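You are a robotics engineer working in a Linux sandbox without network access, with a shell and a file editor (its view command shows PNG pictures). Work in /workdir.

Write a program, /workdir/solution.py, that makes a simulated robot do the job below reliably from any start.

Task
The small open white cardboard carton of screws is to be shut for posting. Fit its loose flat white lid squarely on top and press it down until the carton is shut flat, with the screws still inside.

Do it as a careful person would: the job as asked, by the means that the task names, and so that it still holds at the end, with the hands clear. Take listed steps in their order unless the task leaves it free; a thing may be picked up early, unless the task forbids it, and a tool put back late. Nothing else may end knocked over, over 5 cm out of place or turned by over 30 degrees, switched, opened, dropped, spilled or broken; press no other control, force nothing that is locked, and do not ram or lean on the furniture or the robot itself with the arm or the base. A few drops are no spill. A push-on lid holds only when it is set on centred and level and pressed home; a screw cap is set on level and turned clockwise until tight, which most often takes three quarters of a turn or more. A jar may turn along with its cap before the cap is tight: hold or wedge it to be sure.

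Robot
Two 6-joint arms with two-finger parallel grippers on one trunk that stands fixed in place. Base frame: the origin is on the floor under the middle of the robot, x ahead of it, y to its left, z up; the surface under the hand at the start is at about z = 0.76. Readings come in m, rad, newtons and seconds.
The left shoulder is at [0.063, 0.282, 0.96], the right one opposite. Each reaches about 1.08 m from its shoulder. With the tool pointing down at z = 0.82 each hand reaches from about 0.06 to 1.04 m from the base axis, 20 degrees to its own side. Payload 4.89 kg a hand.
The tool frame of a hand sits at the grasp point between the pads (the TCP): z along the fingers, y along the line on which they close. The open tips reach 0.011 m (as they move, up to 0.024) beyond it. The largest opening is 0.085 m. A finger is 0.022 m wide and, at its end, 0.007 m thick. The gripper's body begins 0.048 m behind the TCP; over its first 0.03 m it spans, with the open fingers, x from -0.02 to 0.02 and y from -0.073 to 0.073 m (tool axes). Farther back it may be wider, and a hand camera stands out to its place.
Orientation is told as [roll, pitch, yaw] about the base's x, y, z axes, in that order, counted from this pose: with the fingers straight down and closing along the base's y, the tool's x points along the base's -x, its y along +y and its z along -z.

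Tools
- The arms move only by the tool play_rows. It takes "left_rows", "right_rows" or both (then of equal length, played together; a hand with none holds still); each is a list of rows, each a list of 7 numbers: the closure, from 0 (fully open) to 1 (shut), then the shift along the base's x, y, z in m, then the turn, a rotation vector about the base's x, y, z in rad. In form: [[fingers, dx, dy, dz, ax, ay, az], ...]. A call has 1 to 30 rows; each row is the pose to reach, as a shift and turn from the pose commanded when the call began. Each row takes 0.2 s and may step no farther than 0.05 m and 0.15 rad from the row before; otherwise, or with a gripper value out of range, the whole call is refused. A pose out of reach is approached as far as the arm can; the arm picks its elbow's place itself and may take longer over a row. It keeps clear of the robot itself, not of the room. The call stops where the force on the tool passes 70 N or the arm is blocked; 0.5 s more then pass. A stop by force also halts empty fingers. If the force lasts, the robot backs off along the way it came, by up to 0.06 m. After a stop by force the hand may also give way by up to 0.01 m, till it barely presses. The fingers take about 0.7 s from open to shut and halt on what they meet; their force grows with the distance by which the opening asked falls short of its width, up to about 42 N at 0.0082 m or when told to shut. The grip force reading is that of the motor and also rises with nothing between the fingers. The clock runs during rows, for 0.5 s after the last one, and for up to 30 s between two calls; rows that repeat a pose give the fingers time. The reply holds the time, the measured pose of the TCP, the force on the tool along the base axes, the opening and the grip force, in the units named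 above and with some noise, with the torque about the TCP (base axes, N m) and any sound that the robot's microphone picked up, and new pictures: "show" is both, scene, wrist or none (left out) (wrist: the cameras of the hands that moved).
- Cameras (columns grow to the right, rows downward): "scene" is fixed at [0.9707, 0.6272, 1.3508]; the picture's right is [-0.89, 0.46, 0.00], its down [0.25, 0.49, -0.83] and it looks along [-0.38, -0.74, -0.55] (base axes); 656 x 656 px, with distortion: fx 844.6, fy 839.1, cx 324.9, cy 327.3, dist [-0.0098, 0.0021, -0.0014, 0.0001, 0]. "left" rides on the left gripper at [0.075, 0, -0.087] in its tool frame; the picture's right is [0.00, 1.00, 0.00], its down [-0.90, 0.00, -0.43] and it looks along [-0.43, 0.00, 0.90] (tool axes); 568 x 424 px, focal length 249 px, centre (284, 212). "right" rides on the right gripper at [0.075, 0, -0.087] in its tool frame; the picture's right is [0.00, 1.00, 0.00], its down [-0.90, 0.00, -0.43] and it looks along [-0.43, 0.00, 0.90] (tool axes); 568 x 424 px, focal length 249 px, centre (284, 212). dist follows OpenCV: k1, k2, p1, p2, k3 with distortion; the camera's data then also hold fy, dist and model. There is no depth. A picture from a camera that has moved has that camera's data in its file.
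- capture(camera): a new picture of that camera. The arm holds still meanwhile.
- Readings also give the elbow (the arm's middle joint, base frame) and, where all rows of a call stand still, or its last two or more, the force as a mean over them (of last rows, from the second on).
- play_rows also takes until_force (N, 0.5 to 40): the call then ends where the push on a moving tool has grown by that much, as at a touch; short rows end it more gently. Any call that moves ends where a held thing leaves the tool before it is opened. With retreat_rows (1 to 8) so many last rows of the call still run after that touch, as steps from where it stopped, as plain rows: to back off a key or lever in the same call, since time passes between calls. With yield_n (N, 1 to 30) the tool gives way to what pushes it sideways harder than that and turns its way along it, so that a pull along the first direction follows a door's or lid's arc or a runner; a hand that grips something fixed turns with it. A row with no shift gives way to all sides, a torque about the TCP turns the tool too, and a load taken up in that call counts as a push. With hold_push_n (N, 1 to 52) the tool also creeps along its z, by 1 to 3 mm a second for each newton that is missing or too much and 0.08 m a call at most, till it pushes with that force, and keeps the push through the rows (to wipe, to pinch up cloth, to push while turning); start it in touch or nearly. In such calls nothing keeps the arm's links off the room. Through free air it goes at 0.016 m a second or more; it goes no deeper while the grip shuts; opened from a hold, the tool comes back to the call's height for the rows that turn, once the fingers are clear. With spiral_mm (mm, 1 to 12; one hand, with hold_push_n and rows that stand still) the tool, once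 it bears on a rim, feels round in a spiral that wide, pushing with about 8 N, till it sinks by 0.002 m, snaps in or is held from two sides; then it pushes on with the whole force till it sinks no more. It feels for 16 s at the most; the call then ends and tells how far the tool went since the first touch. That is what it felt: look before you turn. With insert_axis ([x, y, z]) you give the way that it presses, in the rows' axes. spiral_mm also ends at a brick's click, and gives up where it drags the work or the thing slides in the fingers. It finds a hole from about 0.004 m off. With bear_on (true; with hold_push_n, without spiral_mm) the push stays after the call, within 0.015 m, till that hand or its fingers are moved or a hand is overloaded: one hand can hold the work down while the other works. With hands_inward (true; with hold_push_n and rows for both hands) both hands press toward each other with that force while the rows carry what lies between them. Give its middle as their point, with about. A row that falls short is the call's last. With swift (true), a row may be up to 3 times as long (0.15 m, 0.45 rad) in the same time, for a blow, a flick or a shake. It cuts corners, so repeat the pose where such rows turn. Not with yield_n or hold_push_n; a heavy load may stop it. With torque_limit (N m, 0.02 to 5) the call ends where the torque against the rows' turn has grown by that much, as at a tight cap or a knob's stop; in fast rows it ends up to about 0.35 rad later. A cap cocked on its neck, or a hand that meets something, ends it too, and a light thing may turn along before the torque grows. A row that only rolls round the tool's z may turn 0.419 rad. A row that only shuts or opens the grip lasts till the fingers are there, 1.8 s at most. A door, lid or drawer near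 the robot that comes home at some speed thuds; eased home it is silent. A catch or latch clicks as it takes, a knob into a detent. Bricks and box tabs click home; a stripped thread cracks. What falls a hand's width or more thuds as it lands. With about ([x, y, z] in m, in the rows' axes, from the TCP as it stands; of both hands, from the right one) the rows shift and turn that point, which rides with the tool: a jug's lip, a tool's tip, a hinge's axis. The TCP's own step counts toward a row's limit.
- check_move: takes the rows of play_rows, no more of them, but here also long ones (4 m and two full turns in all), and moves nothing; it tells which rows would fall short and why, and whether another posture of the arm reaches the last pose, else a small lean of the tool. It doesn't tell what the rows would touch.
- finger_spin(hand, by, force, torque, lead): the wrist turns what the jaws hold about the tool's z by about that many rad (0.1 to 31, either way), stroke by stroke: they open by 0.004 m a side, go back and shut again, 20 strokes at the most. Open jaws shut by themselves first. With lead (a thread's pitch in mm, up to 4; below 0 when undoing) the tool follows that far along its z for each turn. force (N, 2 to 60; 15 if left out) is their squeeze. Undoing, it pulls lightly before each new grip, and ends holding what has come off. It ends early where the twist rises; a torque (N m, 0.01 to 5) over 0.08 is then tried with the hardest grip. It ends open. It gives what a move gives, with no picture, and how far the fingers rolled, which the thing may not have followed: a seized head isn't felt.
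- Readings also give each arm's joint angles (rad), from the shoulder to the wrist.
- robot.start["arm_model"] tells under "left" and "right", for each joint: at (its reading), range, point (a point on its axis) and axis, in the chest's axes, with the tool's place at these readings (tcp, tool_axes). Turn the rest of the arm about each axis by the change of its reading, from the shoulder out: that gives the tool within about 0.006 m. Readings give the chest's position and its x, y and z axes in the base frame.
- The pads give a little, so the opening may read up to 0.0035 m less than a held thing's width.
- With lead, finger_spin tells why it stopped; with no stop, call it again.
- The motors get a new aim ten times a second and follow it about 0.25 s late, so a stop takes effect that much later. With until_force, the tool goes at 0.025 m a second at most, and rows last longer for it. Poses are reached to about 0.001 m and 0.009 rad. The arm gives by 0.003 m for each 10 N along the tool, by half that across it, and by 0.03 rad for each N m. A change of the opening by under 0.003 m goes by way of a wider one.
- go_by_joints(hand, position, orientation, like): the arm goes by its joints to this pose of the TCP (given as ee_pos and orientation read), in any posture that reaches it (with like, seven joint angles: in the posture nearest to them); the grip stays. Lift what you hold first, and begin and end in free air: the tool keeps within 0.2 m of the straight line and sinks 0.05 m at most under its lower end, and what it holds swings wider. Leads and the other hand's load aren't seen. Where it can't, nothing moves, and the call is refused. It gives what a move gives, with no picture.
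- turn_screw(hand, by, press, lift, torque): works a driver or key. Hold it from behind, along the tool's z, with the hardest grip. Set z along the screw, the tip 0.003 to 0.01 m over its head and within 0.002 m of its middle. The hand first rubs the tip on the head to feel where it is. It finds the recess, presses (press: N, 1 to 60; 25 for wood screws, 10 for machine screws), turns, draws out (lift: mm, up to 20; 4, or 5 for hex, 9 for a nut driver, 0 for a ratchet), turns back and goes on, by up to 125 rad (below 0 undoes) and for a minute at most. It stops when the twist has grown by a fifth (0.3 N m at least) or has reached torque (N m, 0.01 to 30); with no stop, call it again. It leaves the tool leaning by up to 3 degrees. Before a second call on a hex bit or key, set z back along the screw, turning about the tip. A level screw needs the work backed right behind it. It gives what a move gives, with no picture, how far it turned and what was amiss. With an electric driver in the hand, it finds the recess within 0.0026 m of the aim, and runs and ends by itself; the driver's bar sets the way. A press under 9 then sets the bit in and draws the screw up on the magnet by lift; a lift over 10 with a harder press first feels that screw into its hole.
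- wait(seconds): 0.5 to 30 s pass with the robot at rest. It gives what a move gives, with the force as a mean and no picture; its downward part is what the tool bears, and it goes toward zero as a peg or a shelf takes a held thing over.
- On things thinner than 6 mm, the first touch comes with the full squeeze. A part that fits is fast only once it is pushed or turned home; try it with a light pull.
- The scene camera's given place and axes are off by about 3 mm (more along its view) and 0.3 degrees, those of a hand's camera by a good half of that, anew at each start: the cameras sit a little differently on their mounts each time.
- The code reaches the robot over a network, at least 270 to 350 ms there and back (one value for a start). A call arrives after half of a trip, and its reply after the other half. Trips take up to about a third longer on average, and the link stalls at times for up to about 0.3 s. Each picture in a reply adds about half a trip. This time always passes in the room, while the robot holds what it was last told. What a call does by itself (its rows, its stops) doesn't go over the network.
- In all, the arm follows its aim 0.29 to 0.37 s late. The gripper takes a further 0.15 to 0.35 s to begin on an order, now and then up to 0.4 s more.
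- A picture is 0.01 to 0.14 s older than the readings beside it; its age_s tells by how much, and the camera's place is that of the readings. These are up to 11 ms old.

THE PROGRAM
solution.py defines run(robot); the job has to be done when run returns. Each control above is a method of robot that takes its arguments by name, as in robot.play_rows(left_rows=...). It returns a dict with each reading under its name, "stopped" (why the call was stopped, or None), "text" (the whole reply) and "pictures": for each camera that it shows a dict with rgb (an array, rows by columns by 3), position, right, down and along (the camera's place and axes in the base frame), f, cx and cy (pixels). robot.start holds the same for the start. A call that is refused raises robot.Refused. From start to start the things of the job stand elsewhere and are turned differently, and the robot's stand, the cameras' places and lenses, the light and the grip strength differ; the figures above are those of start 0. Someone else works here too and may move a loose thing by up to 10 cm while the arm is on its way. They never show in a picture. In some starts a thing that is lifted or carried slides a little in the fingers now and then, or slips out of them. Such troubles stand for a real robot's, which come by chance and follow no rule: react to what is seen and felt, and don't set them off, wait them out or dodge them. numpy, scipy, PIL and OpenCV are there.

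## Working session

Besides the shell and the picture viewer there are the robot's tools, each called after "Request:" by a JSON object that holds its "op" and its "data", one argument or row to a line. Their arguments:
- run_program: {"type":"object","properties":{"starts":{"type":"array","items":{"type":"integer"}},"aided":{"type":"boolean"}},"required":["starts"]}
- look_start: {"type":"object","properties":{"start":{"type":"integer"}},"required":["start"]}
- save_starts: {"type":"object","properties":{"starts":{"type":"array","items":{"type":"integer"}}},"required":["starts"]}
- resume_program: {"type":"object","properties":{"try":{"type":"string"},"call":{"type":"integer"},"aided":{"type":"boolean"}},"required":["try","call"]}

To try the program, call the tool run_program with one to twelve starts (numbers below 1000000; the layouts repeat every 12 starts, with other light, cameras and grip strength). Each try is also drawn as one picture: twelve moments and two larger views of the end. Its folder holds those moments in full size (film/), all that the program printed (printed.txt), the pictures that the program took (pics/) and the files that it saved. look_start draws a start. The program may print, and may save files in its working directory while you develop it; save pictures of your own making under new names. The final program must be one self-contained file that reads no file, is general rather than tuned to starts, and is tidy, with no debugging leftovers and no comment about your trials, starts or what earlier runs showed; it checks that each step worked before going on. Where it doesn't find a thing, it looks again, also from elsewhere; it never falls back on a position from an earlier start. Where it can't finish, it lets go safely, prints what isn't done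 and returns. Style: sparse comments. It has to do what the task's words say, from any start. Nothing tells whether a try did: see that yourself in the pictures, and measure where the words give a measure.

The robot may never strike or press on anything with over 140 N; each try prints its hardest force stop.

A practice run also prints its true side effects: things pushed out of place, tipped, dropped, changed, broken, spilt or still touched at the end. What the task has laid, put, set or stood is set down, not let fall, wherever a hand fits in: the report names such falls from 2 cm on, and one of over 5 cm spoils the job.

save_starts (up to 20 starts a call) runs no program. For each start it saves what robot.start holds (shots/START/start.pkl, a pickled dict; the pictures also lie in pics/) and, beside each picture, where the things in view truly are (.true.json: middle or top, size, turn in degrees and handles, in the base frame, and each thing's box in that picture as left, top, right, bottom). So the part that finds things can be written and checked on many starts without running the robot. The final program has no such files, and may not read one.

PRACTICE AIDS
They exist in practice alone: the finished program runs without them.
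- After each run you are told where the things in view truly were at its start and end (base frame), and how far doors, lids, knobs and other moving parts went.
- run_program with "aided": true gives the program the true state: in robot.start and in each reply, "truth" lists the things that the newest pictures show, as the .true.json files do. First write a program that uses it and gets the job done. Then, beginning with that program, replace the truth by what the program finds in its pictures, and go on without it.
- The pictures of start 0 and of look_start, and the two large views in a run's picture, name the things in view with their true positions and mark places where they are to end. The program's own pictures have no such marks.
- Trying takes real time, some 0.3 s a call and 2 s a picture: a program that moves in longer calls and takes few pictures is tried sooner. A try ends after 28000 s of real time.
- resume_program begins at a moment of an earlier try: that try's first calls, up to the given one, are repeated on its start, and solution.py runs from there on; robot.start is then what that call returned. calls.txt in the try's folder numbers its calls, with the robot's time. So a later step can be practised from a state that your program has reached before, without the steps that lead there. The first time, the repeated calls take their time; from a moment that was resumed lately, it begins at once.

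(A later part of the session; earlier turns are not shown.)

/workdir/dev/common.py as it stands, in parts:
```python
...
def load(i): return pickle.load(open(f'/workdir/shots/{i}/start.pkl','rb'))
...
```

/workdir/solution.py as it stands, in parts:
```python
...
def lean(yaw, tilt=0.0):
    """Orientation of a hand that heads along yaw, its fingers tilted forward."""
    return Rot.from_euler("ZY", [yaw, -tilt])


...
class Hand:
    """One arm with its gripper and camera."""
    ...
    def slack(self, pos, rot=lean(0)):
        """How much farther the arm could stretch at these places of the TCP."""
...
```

View /tmp/b00.png

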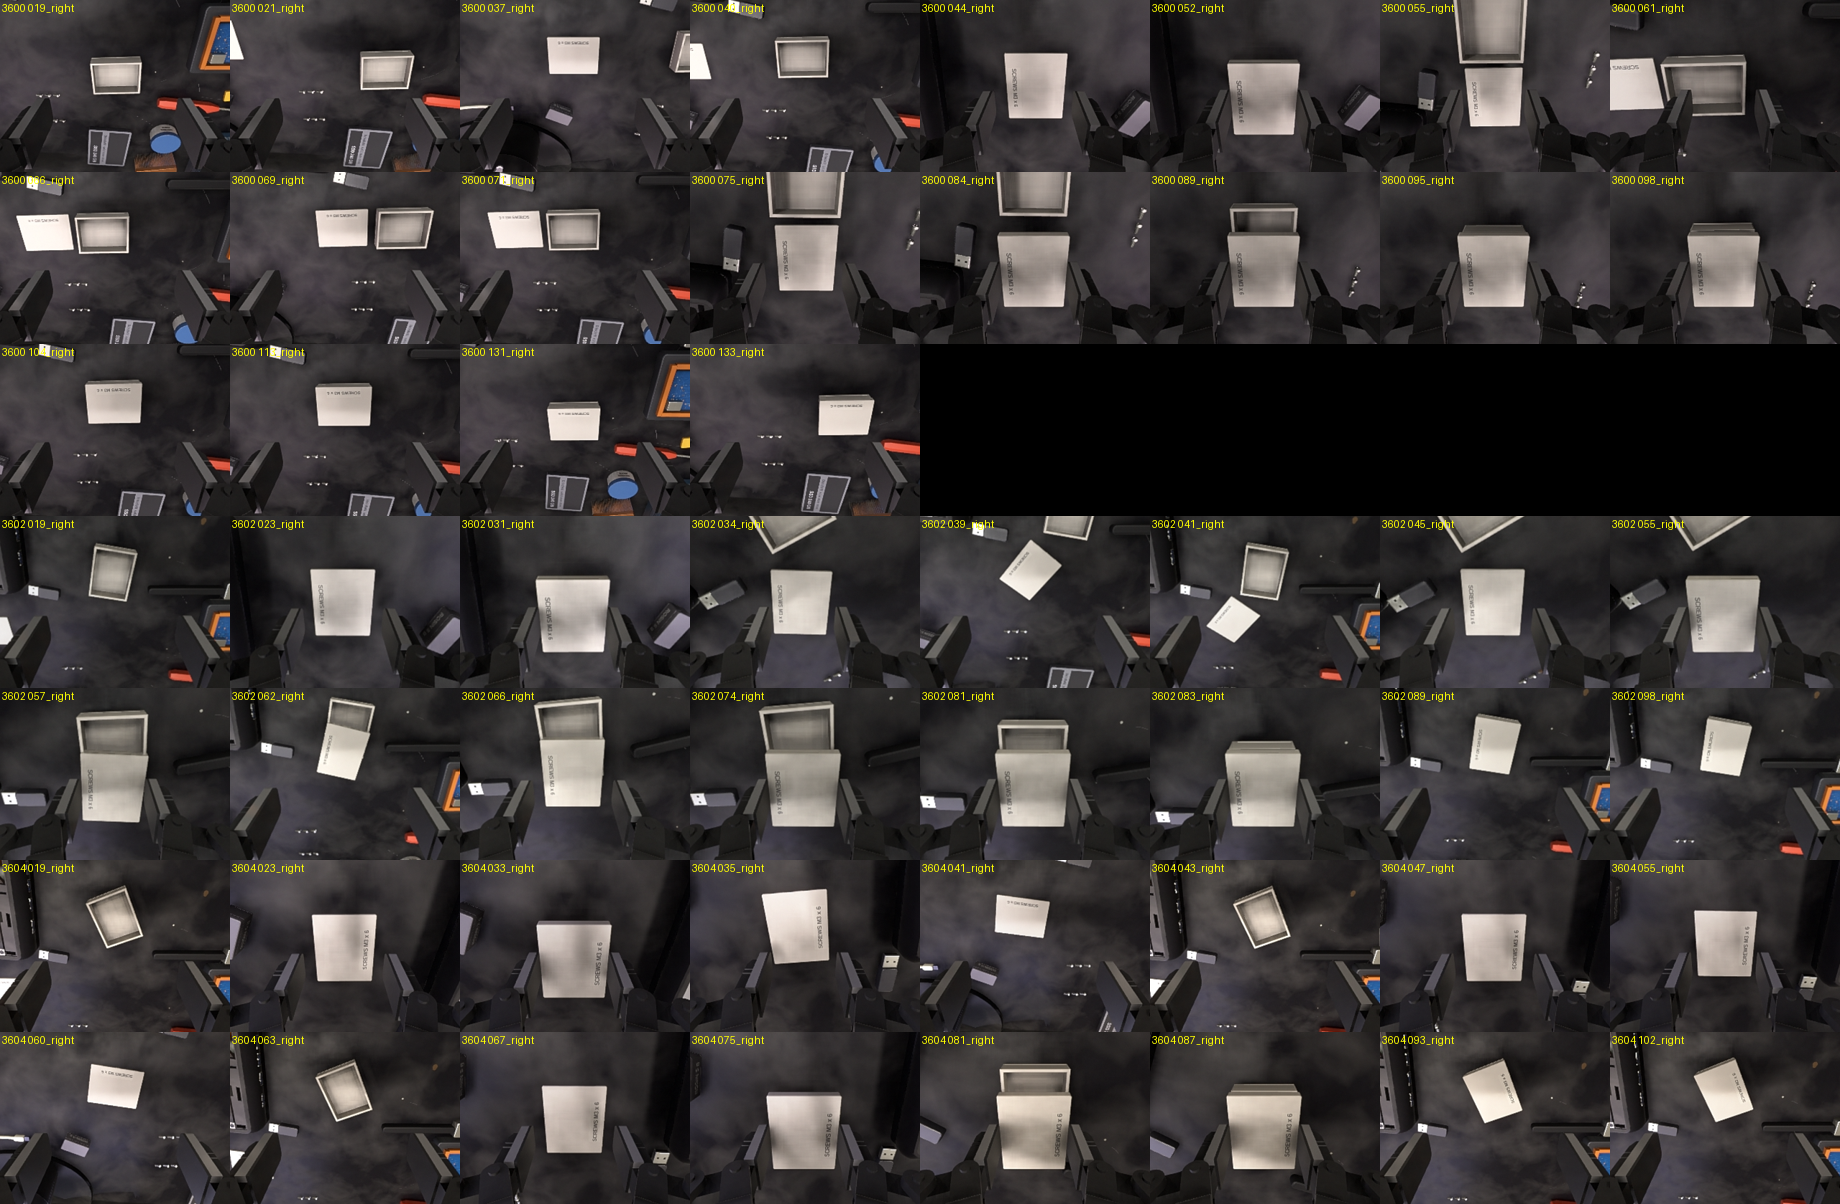

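View /tmp/b09.png

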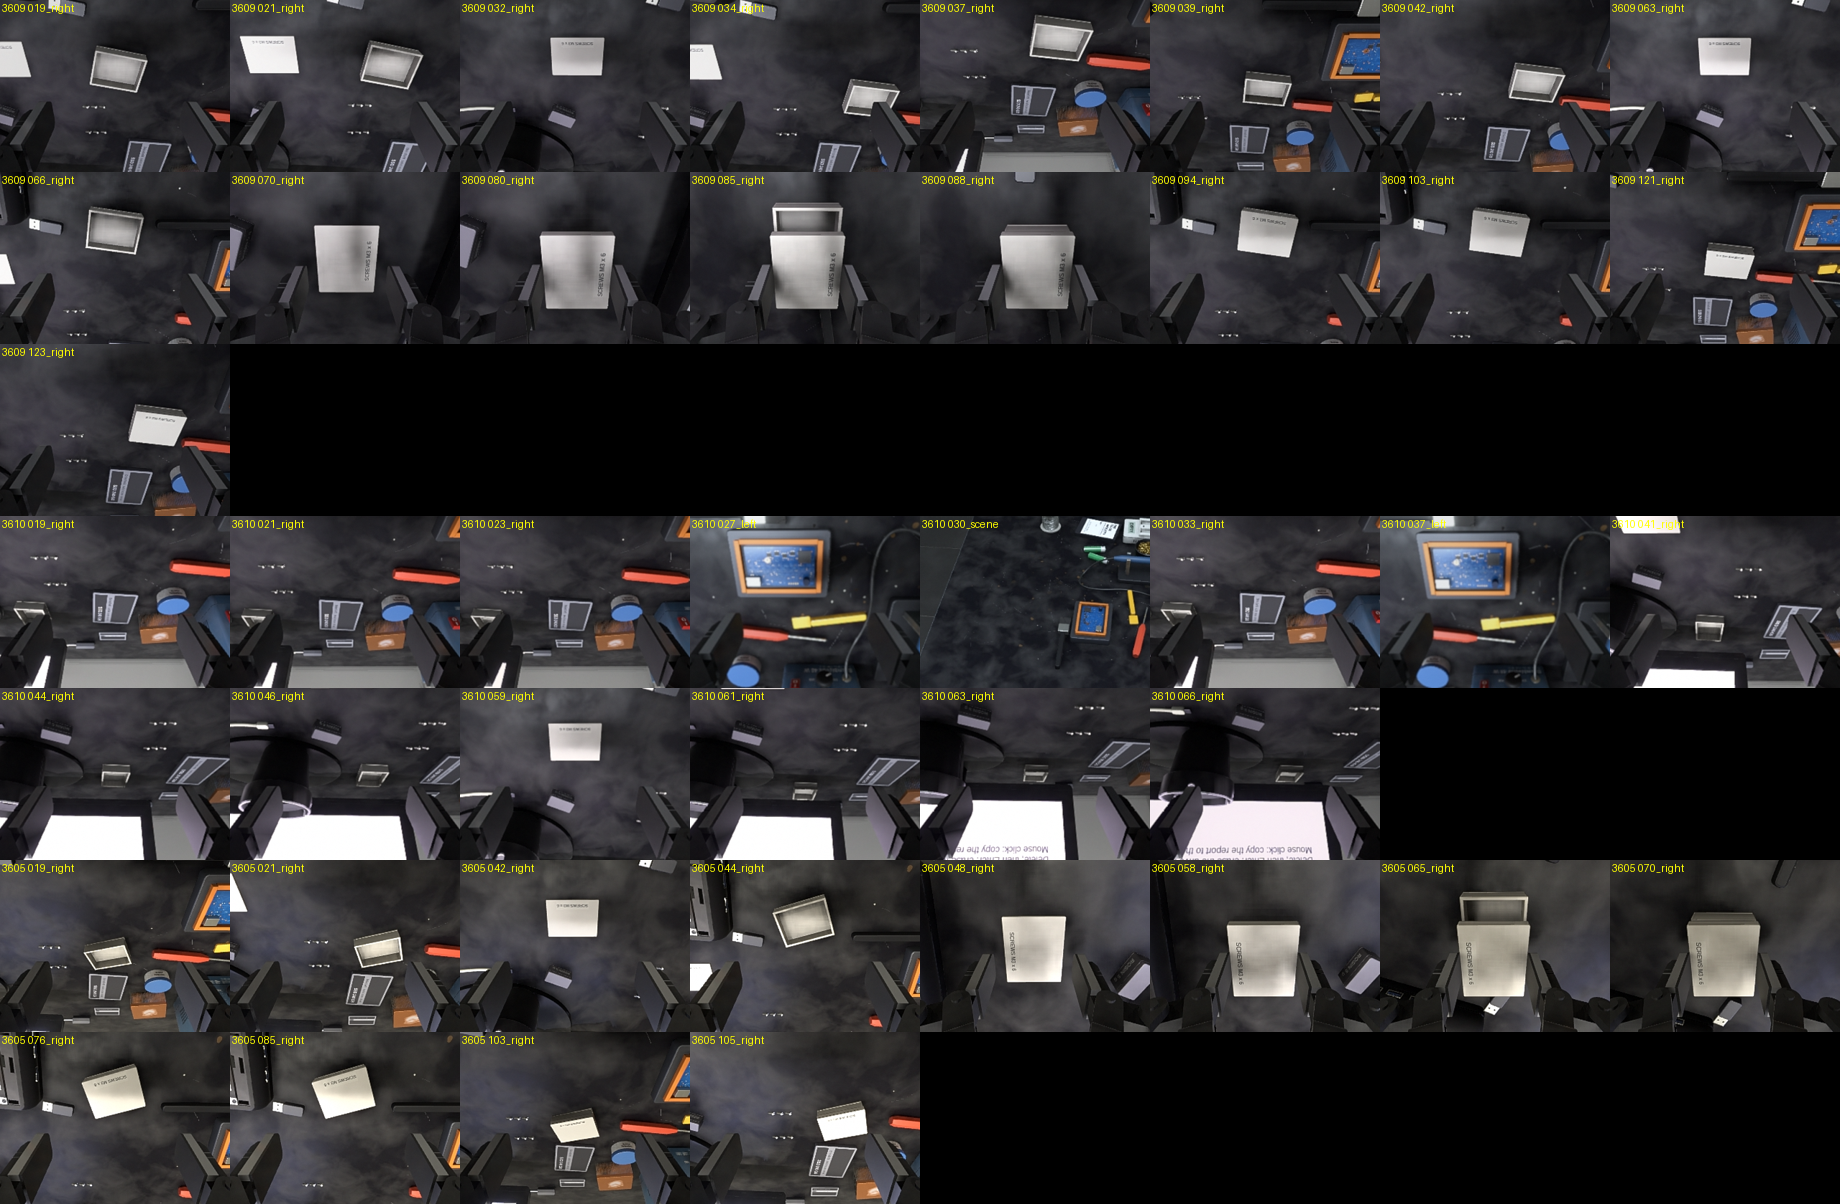

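```bash
cd /workdir/runs; cat 023_start3610/calls.txt | tail -24; ls 023_start3610/film; cat ../dev/lg.sh; grep -n "fetch\|shift\|blocked\|reach" 022_start250/out.txt | head -20; ls -d *_start10 *_start22 *_start130 *_start250 *_start1 *_start13 *_start121 *_start241
```

```text
29 57.5 s capture
30 61.4 s play_rows
31 65.5 s play_rows
32 65.8 s capture
33 67.7 s play_rows
34 68.0 s capture
35 69.8 s play_rows
36 70.1 s capture
37 73.0 s play_rows
38 76.0 s play_rows
39 81.2 s play_rows
40 83.9 s play_rows
41 85.7 s play_rows
42 87.2 s play_rows
43 90.7 s play_rows
44 93.2 s play_rows
45 93.5 s capture
46 96.0 s play_rows
47 96.3 s capture
48 97.9 s play_rows
49 98.3 s capture
50 100.0 s play_rows
51 100.4 s capture
52 104.8 s play_rows
00_0s.png
01_12s.png
02_19s.png
03_36s.png
04_43s.png
05_48s.png
06_61s.png
07_68s.png
08_81s.png
09_93s.png
10_98s.png
11_105s.png
# lg.sh DIR FROMPATTERN TOPATTERN
sed -n "/$2/,/$3/p" /workdir/runs/$1/out.txt | sed 's/  */ /g; s/STOP stopped in row \([0-9]*\) ([a-z]* hand):/STOP\1/; s/the force on the tool changed.*by as m[a-z ]*/force /' | cut -c1-170
46:> fetch
47:> shift <C 1.0435,-0.0289 r0.0 y174.1 t0.0 s1.00 v1.00> G(right h-6 t48 k0 [-0.012 -0.022 -0.01 ] w0.002 False) [0.79  0.08  0.776] 0.1028
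54:< shift <C 1.0430,-0.0282 r0.0 y174.1 t0.0 s1.00 v1.00>
55:< fetch None
74:> fetch
002_start10
007_start10
008_start1
008_start22
009_start1
012_start1
017_start121
017_start130
020_start121
020_start130
021_start121
021_start130
022_start241
022_start250ls: cannot access '*_start13': No such file or directory
```

View /workdir/runs/023_start3610/film.png

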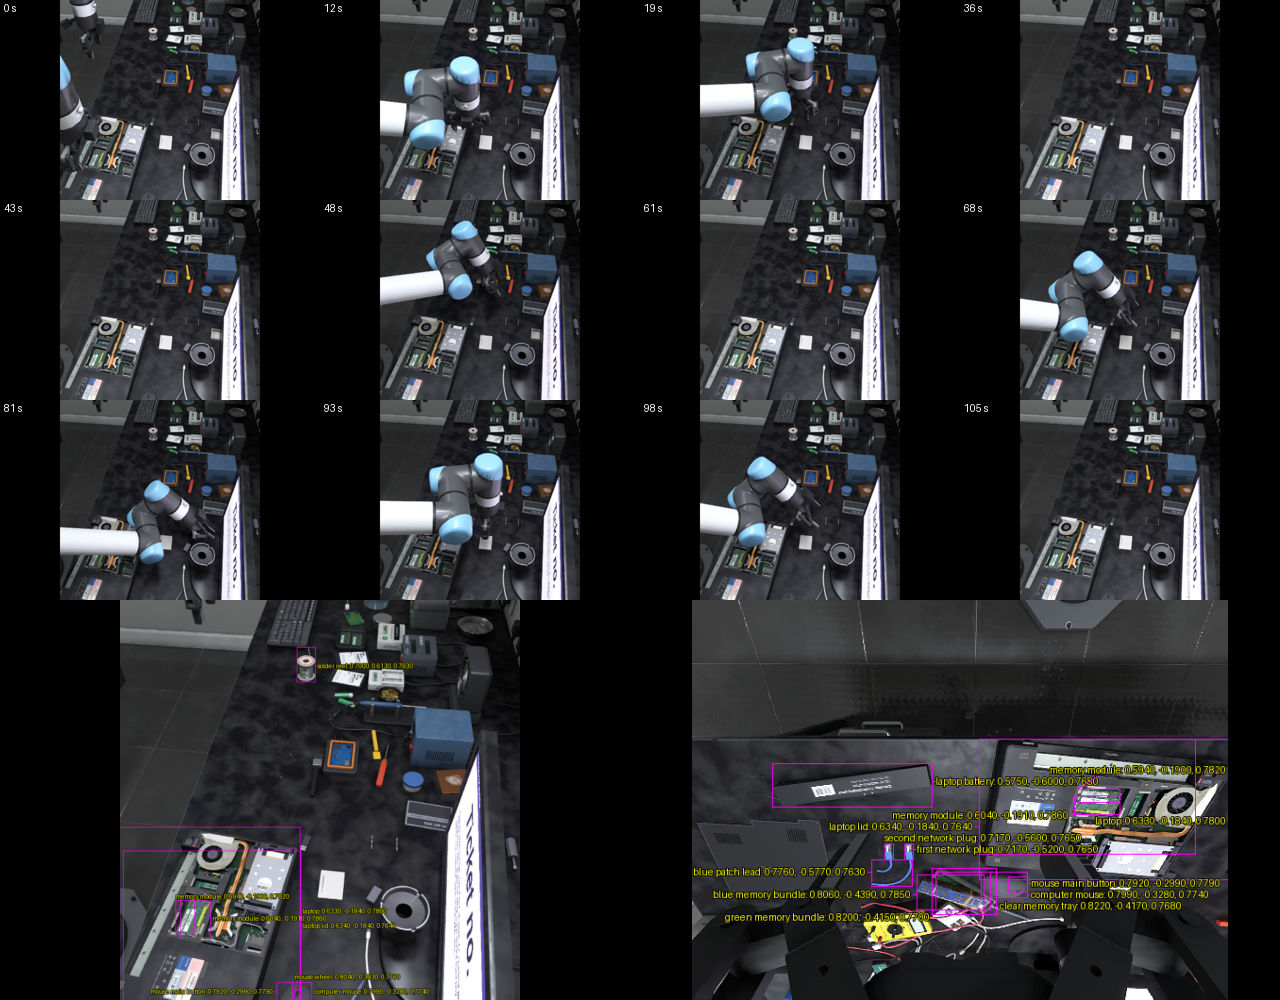

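```bash
cd /workdir/dev; cat t26.py; cat e_far.py; cat build.sh; ls ../shots; cat > t40.py <<'E'
import pickle,numpy as np,sys
sys.path.insert(0,'..')
from solution import *
class R: pass
r=R(); r.start=pickle.load(open('../shots/10/start.pkl','rb'))
for side in('right','left'):
    h=Hand(r,side); print(side,h.shoulder)
    for tilt in (36,42,48,54,60,66,72):
        best=(0,0)
        for hd in range(-40,41,2):
            rot=lean(np.radians(hd),np.radians(tilt)); xs=np.arange(.95,1.2,.001)
            tips=np.stack([xs,0*xs-.04,0*xs+.771],-1); pos=tips-rot.apply([0,0,-.0238])
            ok=xs[h.slack(pos,rot)>0]
            if len(ok): best=max(best,(round(ok.max(),3),hd))
        print(' ',tilt,best)
E
python3 t40.py
```

```text
import pickle,types,sys
import numpy as np
m=types.ModuleType('sol'); sys.modules['sol']=m
exec(open('p1_vision.py').read()+open('p2_hand.py').read()+open('p3_job.py').read(),m.__dict__)
globals().update({k:v for k,v in m.__dict__.items() if not k.startswith('__')})
st=pickle.load(open('../shots/10/start.pkl','rb'))
R=types.SimpleNamespace(start=st)
if __name__=='__main__':
  for k,v in st['arm_model']['right'].items(): print(k,v)
  h=Hand(R,'right'); print(h.shoulder)
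  for tilt in (33,40,48,55,60):
    out=[]
    for hd in (-10,0,10,20,30,40,50):
        rot=lean(np.radians(hd),np.radians(tilt))
        xs=np.arange(.9,1.2,.001); tips=grid(xs,(-.04,),(.77,))
        s=h.slack(tips-fingertip(rot),rot)
        out.append(xs[s>0.001].max().round(3))
    print(tilt,*out)

_fetch=Job.fetch
def _fetch2(self):
    if 'far' in _S: return _fetch(self)
    _S['far']=1; c=self.carton
    x,y,push={96:(1.035,-.03,0),99:(1.035,-.02,.005),104:(1.062,-.02,.018),105:(1.06,.01,.008)}[min((96,99,104,105),key=lambda k:abs(k-c.pos[0]*100-(.5 if c.pos[1]<0 else 0)))]
    goal=np.array([x,y,.776])
    g=min((g for g in self.grasps(c) if g.shallow and not g.skew),key=lambda g:self.strain(g,c.pos)+self.strain(g,goal,0.0))
    self.carton=self.shift(c,g,goal,0.0); h=g.hand
    if push:
        d=lean(h.heading).apply([1,0,0]); p=h.aim+.001*UP
        h.move(p-.025*d,step=.005); h.grip(.02); h.move(p+(push-.011)*d,step=.005,guard=5.)
    h.withdraw(); self.carton_misses=0; note('> scenario')
Job.fetch=_fetch2
cd /workdir/dev; cat p1_vision.py p2_hand.py p3_job.py "$@" > ../solution.py; python3 -c "import ast;ast.parse(open('/workdir/solution.py').read())"
0
1
10
11
12
13
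14
15
16
17
18
19
2
3
4
5
6
7
8
9
right [ 0.06 -0.42  0.96]
  36 (np.float64(1.053), 28)
  42 (np.float64(1.068), 26)
  48 (np.float64(1.079), 24)
  54 (np.float64(1.085), 26)
  60 (np.float64(1.087), 26)
  66 (np.float64(1.085), 24)
  72 (np.float64(1.078), 22)
left [0.06 0.42 0.96]
  36 (np.float64(1.019), -26)
  42 (np.float64(1.034), -24)
  48 (np.float64(1.045), -24)
  54 (np.float64(1.052), -24)
  60 (np.float64(1.054), -24)
  66 (np.float64(1.051), -24)
  72 (np.float64(1.044), -24)
```

Request:
{"op": "run_program", "data": {
  "starts": [48000,48001,48002,48003,48004,48005,48006,48007,48008,48009,48010,48011]
}}

```text
start 48000: the program ran to its end; ended at 262 s after 126 calls; force stops 0; side effects: none; picture: runs/024_start48000/film.png
truly, at the start (base frame, m): small screw carton middle [0.877, 0.076, 0.768], turned -89.0 degrees; memory module middle [0.604, -0.241, 0.786], turned -96.0 degrees; memory module middle [0.594, -0.24, 0.782], turned -96.0 degrees; laptop middle [0.633, -0.234, 0.78], turned -96.0 degrees; laptop lid middle [0.634, -0.234, 0.764], turned to -0.0 degrees (shut 0.0, open 130.0); mouse main button middle [0.792, -0.349, 0.779], slid to -0.0 (shut 0.0, open 0.001); dust brush middle [0.774, 0.158, 0.765], turned 90.0 degrees; blue power board middle [0.83, 0.22, 0.779], turned -90.0 degrees; computer mouse middle [0.799, -0.378, 0.774], turned -102.0 degrees; drive caddy middle [0.717, -0.144, 0.785], turned -96.0 degrees; board holder middle [0.83, 0.22, 0.77], turned -90.0 degrees; mouse menu button middle [0.817, -0.354, 0.779], slid to -0.0 (shut 0.0, open 0.001); laptop fan wheel middle [0.599, -0.105, 0.785], turned to 0.0 degrees (shut 0.0, open 360.0); battery lock slider middle [0.559, -0.081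, 0.791], slid to 0.0 (shut 0.0, open 0.003); iron cord middle [0.87, 0.345, 0.771]; blue memory bundle middle [0.806, -0.489, 0.785], turned -114.0 degrees
truly, at the end (base frame, m): small screw carton middle [0.829, 0.021, 0.768], turned -84.0 degrees; memory module middle [0.604, -0.241, 0.786], turned -96.0 degrees; memory module middle [0.594, -0.24, 0.782], turned -96.0 degrees; laptop middle [0.633, -0.234, 0.78], turned -96.0 degrees; solder reel middle [0.7, 0.563, 0.793], turned -90.0 degrees; laptop lid middle [0.634, -0.234, 0.764], turned to -0.0 degrees (shut 0.0, open 130.0); laptop battery middle [0.575, -0.65, 0.768], turned -82.0 degrees; first network plug middle [0.717, -0.57, 0.765], turned -90.0 degrees; pad enter key middle [0.582, 0.7, 0.777], slid to -0.0 (shut 0.0, open 0.003); mouse main button middle [0.792, -0.349, 0.779], slid to -0.0 (shut 0.0, open 0.001); pad plus key middle [0.62, 0.7, 0.778], slid to -0.0 (shut 0.0, open 0.003); blue memory bundle middle [0.806, -0.489, 0.785], turned -114.0 degrees; computer mouse middle [0.799, -0.378, 0.774], turned -102.0 degrees; pad full stop key middle [0.573, 0.719, 0.776], slid to -0.0 (shut 0.0, open 0.003); pad three key middle [0.592, 0.719, 0.777], slid to -0.0 (shut 0.0, open 0.003); pad minus key middle [0.649, 0.7, 0.778], slid to -0.0 (shut 0.0, open 0.003)
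truly, parts that move: laptop lid turns from 0 (shut) to 130 (open) degrees: -0 at the start, -0 to -0 on the way, -0 at the end; mouse main button slides from 0 (shut) to 1 (open) mm: -0 at the start, -0 to -0 on the way, -0 at the end; mouse menu button slides from 0 (shut) to 1 (open) mm: -0 at the start, -0 to -0 on the way, -0 at the end; laptop fan wheel turns from 0 (shut) to 360 (open) degrees: 0 at the start, 0 to 0 on the way, 0 at the end; battery lock slider slides from 0 (shut) to 3 (open) mm: 0 at the start, 0 to 0 on the way, 0 at the end; monitor panel turns from 0 (shut) to 15 (open) degrees: -0 at the start, -0 to -0 on the way, -0 at the end; caddy screw turns from 0 (shut) to 720 (open) degrees: 0 at the start, 0 to 0 on the way, 0 at the end; caddy screw turns from 0 (shut) to 720 (open) degrees: 0 at the start, 0 to 0 on the way, 0 at the end

start 48001: the program ran to its end; ended at 375 s after 165 calls; force stops 0; side effects: none; picture: runs/024_start48001/film.png
truly, at the start (base frame, m): small screw carton middle [1.038, 0.028, 0.768], turned -3.0 degrees; battery lock slider middle [0.559, -0.031, 0.791], slid to 0.0 (shut 0.0, open 0.003); memory module middle [0.604, -0.191, 0.786], turned -96.0 degrees; memory module middle [0.594, -0.19, 0.782], turned -96.0 degrees; laptop middle [0.633, -0.184, 0.78], turned -96.0 degrees; laptop fan wheel middle [0.599, -0.055, 0.785], turned to 0.0 degrees (shut 0.0, open 360.0); laptop lid middle [0.634, -0.184, 0.764], turned to -0.0 degrees (shut 0.0, open 130.0); dust brush middle [0.774, 0.208, 0.765], turned 90.0 degrees; drive caddy middle [0.717, -0.094, 0.785], turned -96.0 degrees; card reader middle [0.776, 0.01, 0.764], turned 77.0 degrees; mouse main button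 middle [0.792, -0.299, 0.779], slid to -0.0 (shut 0.0, open 0.001); blue power board middle [0.83, 0.27, 0.779], turned -90.0 degrees; board holder middle [0.83, 0.27, 0.77], turned -90.0 degrees; mouse wheel middle [0.804, -0.303, 0.776], turned to 0.0 degrees (shut 0.0, open 360.0); computer mouse middle [0.799, -0.328, 0.774], turned -102.0 degrees; mouse menu button middle [0.817, -0.304, 0.779], slid to -0.0 (shut 0.0, open 0.001)
truly, at the end (base frame, m): small screw carton middle [1.035, 0.029, 0.768], turned -2.0 degrees; laptop battery middle [0.575, -0.6, 0.768], turned -82.0 degrees; memory module middle [0.604, -0.191, 0.786], turned -96.0 degrees; memory module middle [0.594, -0.19, 0.782], turned -96.0 degrees; first network plug middle [0.717, -0.52, 0.765], turned -90.0 degrees; laptop middle [0.633, -0.184, 0.78], turned -96.0 degrees; solder reel middle [0.7, 0.613, 0.793], turned -90.0 degrees; second network plug middle [0.717, -0.56, 0.765], turned -90.0 degrees; laptop lid middle [0.634, -0.184, 0.764], turned to -0.0 degrees (shut 0.0, open 130.0); blue memory bundle middle [0.806, -0.439, 0.785], turned -114.0 degrees; mouse main button middle [0.792, -0.299, 0.779], slid to -0.0 (shut 0.0, open 0.001); computer mouse middle [0.799, -0.328, 0.774], turned -102.0 degrees; green memory bundle middle [0.82, -0.415, 0.77], turned -126.0 degrees; mouse wheel middle [0.804, -0.303, 0.776], turned to 0.0 degrees (shut 0.0, open 360.0); blue patch lead middle [0.776, -0.577, 0.763]; clear memory tray middle [0.822, -0.417, 0.768], turned -126.0 degrees
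truly, parts that move: battery lock slider slides from 0 (shut) to 3 (open) mm: 0 at the start, 0 to 0 on the way, 0 at the end; laptop fan wheel turns from 0 (shut) to 360 (open) degrees: 0 at the start, 0 to 0 on the way, 0 at the end; laptop lid turns from 0 (shut) to 130 (open) degrees: -0 at the start, -0 to -0 on the way, -0 at the end; mouse main button slides from 0 (shut) to 1 (open) mm: -0 at the start, -0 to -0 on the way, -0 at the end; mouse wheel turns from 0 (shut) to 360 (open) degrees: 0 at the start, 0 to 0 on the way, 0 at the end; mouse menu button slides from 0 (shut) to 1 (open) mm: -0 at the start, -0 to -0 on the way, -0 at the end; monitor panel turns from 0 (shut) to 15 (open) degrees: -0 at the start, -0 to -0 on the way, -0 at the end; caddy screw turns from 0 (shut) to 720 (open) degrees: 0 at the start, 0 to 0 on the way, 0 at the end

start 48002: the program ran to its end; ended at 176 s after 97 calls; force stops 0; side effects: none; picture: runs/024_start48002/film.png
truly, at the start (base frame, m): small screw carton middle [0.7, 0.095, 0.768], turned -10.0 degrees; dust brush middle [0.724, 0.208, 0.765], turned 90.0 degrees; blue power board middle [0.78, 0.27, 0.779], turned -90.0 degrees; board holder middle [0.78, 0.27, 0.77], turned -90.0 degrees; mouse main button middle [0.742, -0.299, 0.779], slid to -0.0 (shut 0.0, open 0.001); mouse menu button middle [0.767, -0.304, 0.779], slid to -0.0 (shut 0.0, open 0.001); mouse wheel middle [0.754, -0.303, 0.776], turned to 0.0 degrees (shut 0.0, open 360.0); computer mouse middle [0.749, -0.328, 0.774], turned -102.0 degrees; cross screwdriver middle [0.883, 0.26, 0.768], turned 82.0 degrees; blue memory bundle middle [0.756, -0.439, 0.785], turned -114.0 degrees; paste spreader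 middle [0.86, 0.33, 0.764], turned -82.0 degrees; iron cord middle [0.82, 0.395, 0.771]; green memory bundle middle [0.77, -0.415, 0.77], turned -126.0 degrees; clear memory tray middle [0.772, -0.417, 0.768], turned -126.0 degrees; cable test key middle [0.812, -0.444, 0.785], slid to -0.0 (shut 0.0, open 0.002); soldering station switch middle [0.943, 0.284, 0.801], turned to -12.0 degrees (shut -12.0, open 12.0)
truly, at the end (base frame, m): small screw carton middle [0.699, 0.095, 0.768], turned -11.0 degrees; laptop battery middle [0.525, -0.6, 0.768], turned -82.0 degrees; first network plug middle [0.667, -0.52, 0.765], turned -90.0 degrees; solder reel middle [0.65, 0.613, 0.793], turned -90.0 degrees; memory module middle [0.554, -0.191, 0.786], turned -96.0 degrees; memory module middle [0.544, -0.19, 0.782], turned -96.0 degrees; laptop middle [0.583, -0.184, 0.78], turned -96.0 degrees; second network plug middle [0.667, -0.56, 0.765], turned -90.0 degrees; blue memory bundle middle [0.756, -0.439, 0.785], turned -114.0 degrees; laptop lid middle [0.584, -0.184, 0.764], turned to -0.0 degrees (shut 0.0, open 130.0); mouse main button middle [0.742, -0.299, 0.779], slid to -0.0 (shut 0.0, open 0.001); computer mouse middle [0.749, -0.328, 0.774], turned -102.0 degrees; green memory bundle middle [0.77, -0.415, 0.77], turned -126.0 degrees; clear memory tray middle [0.772, -0.417, 0.768], turned -126.0 degrees; mouse menu button middle [0.767, -0.304, 0.779], slid to -0.0 (shut 0.0, open 0.001); blue patch lead middle [0.726, -0.577, 0.763]
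truly, parts that move: mouse main button slides from 0 (shut) to 1 (open) mm: -0 at the start, -0 to -0 on the way, -0 at the end; mouse menu button slides from 0 (shut) to 1 (open) mm: -0 at the start, -0 to -0 on the way, -0 at the end; mouse wheel turns from 0 (shut) to 360 (open) degrees: 0 at the start, 0 to 0 on the way, 0 at the end; cable test key slides from 0 (shut) to 2 (open) mm: -0 at the start, -0 to -0 on the way, -0 at the end; soldering station switch turns from -12 (shut) to 12 (open) degrees: -12 at the start, -12 to -12 on the way, -12 at the end; monitor power button slides from 0 (shut) to 2 (open) mm: -0 at the start, -0 to -0 on the way, -0 at the end; laptop lid turns from 0 (shut) to 130 (open) degrees: -0 at the start, -0 to -0 on the way, -0 at the end; laptop fan wheel turns from 0 (shut) to 360 (open) degrees: 0 at the start, 0 to 0 on the way, 0 at the end

start 48003: the program ran to its end; ended at 93 s after 42 calls; force stops 0; side effects: none; picture: runs/024_start48003/film.png
truly, at the start (base frame, m): small screw carton middle [0.782, 0.068, 0.768], turned -172.0 degrees; laptop middle [0.583, -0.184, 0.78], turned -96.0 degrees; mouse main button middle [0.742, -0.299, 0.779], slid to -0.0 (shut 0.0, open 0.001); memory module middle [0.554, -0.191, 0.786], turned -96.0 degrees; memory module middle [0.544, -0.19, 0.782], turned -96.0 degrees; mouse wheel middle [0.754, -0.303, 0.776], turned to 0.0 degrees (shut 0.0, open 360.0); mouse menu button middle [0.767, -0.304, 0.779], slid to -0.0 (shut 0.0, open 0.001); laptop lid middle [0.584, -0.184, 0.764], turned to -0.0 degrees (shut 0.0, open 130.0); computer mouse middle [0.749, -0.328, 0.774], turned -102.0 degrees; drive caddy middle [0.667, -0.094,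 0.785], turned -96.0 degrees; blue memory bundle middle [0.756, -0.439, 0.785], turned -114.0 degrees; green memory bundle middle [0.77, -0.415, 0.77], turned -126.0 degrees; clear memory tray middle [0.772, -0.417, 0.768], turned -126.0 degrees; stylus middle [0.842, -0.302, 0.764], turned -116.0 degrees; laptop fan wheel middle [0.549, -0.055, 0.785], turned to 0.0 degrees (shut 0.0, open 360.0); dust brush middle [0.724, 0.208, 0.765], turned 90.0 degrees
truly, at the end (base frame, m): small screw carton middle [0.781, 0.068, 0.768], turned -172.0 degrees; laptop battery middle [0.525, -0.6, 0.768], turned -82.0 degrees; first network plug middle [0.667, -0.52, 0.765], turned -90.0 degrees; solder reel middle [0.65, 0.613, 0.793], turned -90.0 degrees; memory module middle [0.554, -0.191, 0.786], turned -96.0 degrees; memory module middle [0.544, -0.19, 0.782], turned -96.0 degrees; laptop middle [0.583, -0.184, 0.78], turned -96.0 degrees; second network plug middle [0.667, -0.56, 0.765], turned -90.0 degrees; blue memory bundle middle [0.756, -0.439, 0.785], turned -114.0 degrees; laptop lid middle [0.584, -0.184, 0.764], turned to -0.0 degrees (shut 0.0, open 130.0); mouse main button middle [0.742, -0.299, 0.779], slid to -0.0 (shut 0.0, open 0.001); computer mouse middle [0.749, -0.328, 0.774], turned -102.0 degrees; green memory bundle middle [0.77, -0.415, 0.77], turned -126.0 degrees; mouse wheel middle [0.754, -0.303, 0.776], turned to 0.0 degrees (shut 0.0, open 360.0); clear memory tray middle [0.772, -0.417, 0.768], turned -126.0 degrees; mouse menu button middle [0.767, -0.304, 0.779], slid to -0.0 (shut 0.0, open 0.001)
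truly, parts that move: mouse main button slides from 0 (shut) to 1 (open) mm: -0 at the start, -0 to -0 on the way, -0 at the end; mouse wheel turns from 0 (shut) to 360 (open) degrees: 0 at the start, 0 to 0 on the way, 0 at the end; mouse menu button slides from 0 (shut) to 1 (open) mm: -0 at the start, -0 to -0 on the way, -0 at the end; laptop lid turns from 0 (shut) to 130 (open) degrees: -0 at the start, -0 to -0 on the way, -0 at the end; laptop fan wheel turns from 0 (shut) to 360 (open) degrees: 0 at the start, 0 to 0 on the way, 0 at the end; monitor panel turns from 0 (shut) to 15 (open) degrees: -0 at the start, -0 to -0 on the way, -0 at the end; caddy screw turns from 0 (shut) to 720 (open) degrees: 0 at the start, 0 to 0 on the way, 0 at the end; caddy screw turns from 0 (shut) to 720 (open) degrees: 0 at the start, 0 to 0 on the way, 0 at the end

start 48004: the program ran to its end; ended at 129 s after 63 calls; force stops 0; side effects: none; picture: runs/024_start48004/film.png
truly, at the start (base frame, m): small screw carton middle [0.671, 0.091, 0.768], turned 22.0 degrees; dust brush middle [0.724, 0.208, 0.765], turned 90.0 degrees; blue power board middle [0.78, 0.27, 0.779], turned -90.0 degrees; board holder middle [0.78, 0.27, 0.77], turned -90.0 degrees; memory module middle [0.554, -0.191, 0.786], turned -96.0 degrees; laptop middle [0.583, -0.184, 0.78], turned -96.0 degrees; memory module middle [0.544, -0.19, 0.782], turned -96.0 degrees; laptop lid middle [0.584, -0.184, 0.764], turned to -0.0 degrees (shut 0.0, open 130.0); drive caddy middle [0.667, -0.094, 0.785], turned -96.0 degrees; iron cord middle [0.82, 0.395, 0.771]; card reader middle [0.726, 0.01, 0.764], turned 77.0 degrees; mouse main button middle [0.742, -0.299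, 0.779], slid to -0.0 (shut 0.0, open 0.001); cross screwdriver middle [0.883, 0.26, 0.768], turned 82.0 degrees; paste spreader middle [0.86, 0.33, 0.764], turned -82.0 degrees; laptop fan wheel middle [0.549, -0.055, 0.785], turned to 0.0 degrees (shut 0.0, open 360.0); mouse wheel middle [0.754, -0.303, 0.776], turned to 0.0 degrees (shut 0.0, open 360.0)
truly, at the end (base frame, m): small screw carton middle [0.671, 0.092, 0.768], turned 21.0 degrees; laptop battery middle [0.525, -0.6, 0.768], turned -82.0 degrees; first network plug middle [0.667, -0.52, 0.765], turned -90.0 degrees; solder reel middle [0.65, 0.613, 0.793], turned -90.0 degrees; memory module middle [0.554, -0.191, 0.786], turned -96.0 degrees; memory module middle [0.544, -0.19, 0.782], turned -96.0 degrees; laptop middle [0.583, -0.184, 0.78], turned -96.0 degrees; second network plug middle [0.667, -0.56, 0.765], turned -90.0 degrees; blue memory bundle middle [0.756, -0.439, 0.785], turned -114.0 degrees; laptop lid middle [0.584, -0.184, 0.764], turned to -0.0 degrees (shut 0.0, open 130.0); mouse main button middle [0.742, -0.299, 0.779], slid to -0.0 (shut 0.0, open 0.001); computer mouse middle [0.749, -0.328, 0.774], turned -102.0 degrees; green memory bundle middle [0.77, -0.415, 0.77], turned -126.0 degrees; mouse wheel middle [0.754, -0.303, 0.776], turned to 0.0 degrees (shut 0.0, open 360.0); clear memory tray middle [0.772, -0.417, 0.768], turned -126.0 degrees; mouse menu button middle [0.767, -0.304, 0.779], slid to -0.0 (shut 0.0, open 0.001)
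truly, parts that move: laptop lid turns from 0 (shut) to 130 (open) degrees: -0 at the start, -0 to -0 on the way, -0 at the end; mouse main button slides from 0 (shut) to 1 (open) mm: -0 at the start, -0 to -0 on the way, -0 at the end; laptop fan wheel turns from 0 (shut) to 360 (open) degrees: 0 at the start, 0 to 0 on the way, 0 at the end; mouse wheel turns from 0 (shut) to 360 (open) degrees: 0 at the start, 0 to 0 on the way, 0 at the end; mouse menu button slides from 0 (shut) to 1 (open) mm: -0 at the start, -0 to -0 on the way, -0 at the end; battery lock slider slides from 0 (shut) to 3 (open) mm: 0 at the start, 0 to 0 on the way, 0 at the end; monitor panel turns from 0 (shut) to 15 (open) degrees: -0 at the start, -0 to -0 on the way, -0 at the end; caddy screw turns from 0 (shut) to 720 (open) degrees: 0 at the start, 0 to 0 on the way, 0 at the end

start 48005: the program ran to its end; ended at 191 s after 81 calls; force stops 0; side effects: none; picture: runs/024_start48005/film.png
truly, at the start (base frame, m): small screw carton middle [0.924, 0.168, 0.768], turned 107.0 degrees; memory module middle [0.604, -0.141, 0.786], turned -96.0 degrees; memory module middle [0.594, -0.14, 0.782], turned -96.0 degrees; laptop middle [0.633, -0.134, 0.78], turned -96.0 degrees; laptop lid middle [0.634, -0.134, 0.764], turned to -0.0 degrees (shut 0.0, open 130.0); laptop fan wheel middle [0.599, -0.005, 0.785], turned to 0.0 degrees (shut 0.0, open 360.0); battery lock slider middle [0.559, 0.019, 0.791], slid to 0.0 (shut 0.0, open 0.003); drive caddy middle [0.717, -0.044, 0.785], turned -96.0 degrees; dust brush middle [0.774, 0.258, 0.765], turned 90.0 degrees; blue power board middle [0.83, 0.32, 0.779], turned -90.0 degrees; board holder middle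 [0.83, 0.32, 0.77], turned -90.0 degrees; iron cord middle [0.87, 0.445, 0.771]; mouse main button middle [0.792, -0.249, 0.779], slid to -0.0 (shut 0.0, open 0.001); rechargeable cell middle [0.816, 0.564, 0.767], turned -82.0 degrees; mouse wheel middle [0.804, -0.253, 0.776], turned to 0.0 degrees (shut 0.0, open 360.0); paste spreader middle [0.91, 0.38, 0.764], turned -82.0 degrees
truly, at the end (base frame, m): small screw carton middle [0.921, 0.171, 0.768], turned 107.0 degrees; laptop battery middle [0.575, -0.55, 0.768], turned -82.0 degrees; first network plug middle [0.717, -0.47, 0.765], turned -90.0 degrees; second network plug middle [0.717, -0.51, 0.765], turned -90.0 degrees; memory module middle [0.604, -0.141, 0.786], turned -96.0 degrees; memory module middle [0.594, -0.14, 0.782], turned -96.0 degrees; solder reel middle [0.7, 0.663, 0.793], turned -90.0 degrees; laptop middle [0.633, -0.134, 0.78], turned -96.0 degrees; blue memory bundle middle [0.806, -0.389, 0.785], turned -114.0 degrees; blue patch lead middle [0.776, -0.527, 0.763]; dust brush middle [0.774, 0.258, 0.765], turned 90.0 degrees; laptop lid middle [0.634, -0.134, 0.764], turned to -0.0 degrees (shut 0.0, open 130.0); green memory bundle middle [0.82, -0.365, 0.77], turned -126.0 degrees; computer mouse middle [0.799, -0.278, 0.774], turned -102.0 degrees; mouse main button middle [0.792, -0.249, 0.779], slid to -0.0 (shut 0.0, open 0.001); clear memory tray middle [0.822, -0.367, 0.768], turned -126.0 degrees
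truly, parts that move: laptop lid turns from 0 (shut) to 130 (open) degrees: -0 at the start, -0 to -0 on the way, -0 at the end; laptop fan wheel turns from 0 (shut) to 360 (open) degrees: 0 at the start, 0 to 0 on the way, 0 at the end; battery lock slider slides from 0 (shut) to 3 (open) mm: 0 at the start, 0 to 0 on the way, 0 at the end; mouse main button slides from 0 (shut) to 1 (open) mm: -0 at the start, -0 to -0 on the way, -0 at the end; mouse wheel turns from 0 (shut) to 360 (open) degrees: 0 at the start, 0 to 0 on the way, 0 at the end; mouse menu button slides from 0 (shut) to 1 (open) mm: -0 at the start, -0 to -0 on the way, -0 at the end; caddy screw turns from 0 (shut) to 720 (open) degrees: 0 at the start, 0 to 0 on the way, 0 at the end; caddy screw turns from 0 (shut) to 720 (open) degrees: 0 at the start, 0 to 0 on the way, 0 at the end

start 48006: the program ran to its end; ended at 166 s after 75 calls; force stops 0; side effects: none; picture: runs/024_start48006/film.png
truly, at the start (base frame, m): small screw carton middle [0.871, 0.114, 0.768], turned 97.0 degrees; laptop middle [0.633, -0.184, 0.78], turned -96.0 degrees; memory module middle [0.604, -0.191, 0.786], turned -96.0 degrees; memory module middle [0.594, -0.19, 0.782], turned -96.0 degrees; laptop lid middle [0.634, -0.184, 0.764], turned to -0.0 degrees (shut 0.0, open 130.0); mouse main button middle [0.792, -0.299, 0.779], slid to -0.0 (shut 0.0, open 0.001); mouse wheel middle [0.804, -0.303, 0.776], turned to 0.0 degrees (shut 0.0, open 360.0); mouse menu button middle [0.817, -0.304, 0.779], slid to -0.0 (shut 0.0, open 0.001); computer mouse middle [0.799, -0.328, 0.774], turned -102.0 degrees; drive caddy middle [0.717, -0.094, 0.785], turned -96.0 degrees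; laptop fan wheel middle [0.599, -0.055, 0.785], turned to 0.0 degrees (shut 0.0, open 360.0); blue memory bundle middle [0.806, -0.439, 0.785], turned -114.0 degrees; green memory bundle middle [0.82, -0.415, 0.77], turned -126.0 degrees; clear memory tray middle [0.822, -0.417, 0.768], turned -126.0 degrees; stylus middle [0.892, -0.302, 0.764], turned -116.0 degrees; dust brush middle [0.774, 0.208, 0.765], turned 90.0 degrees
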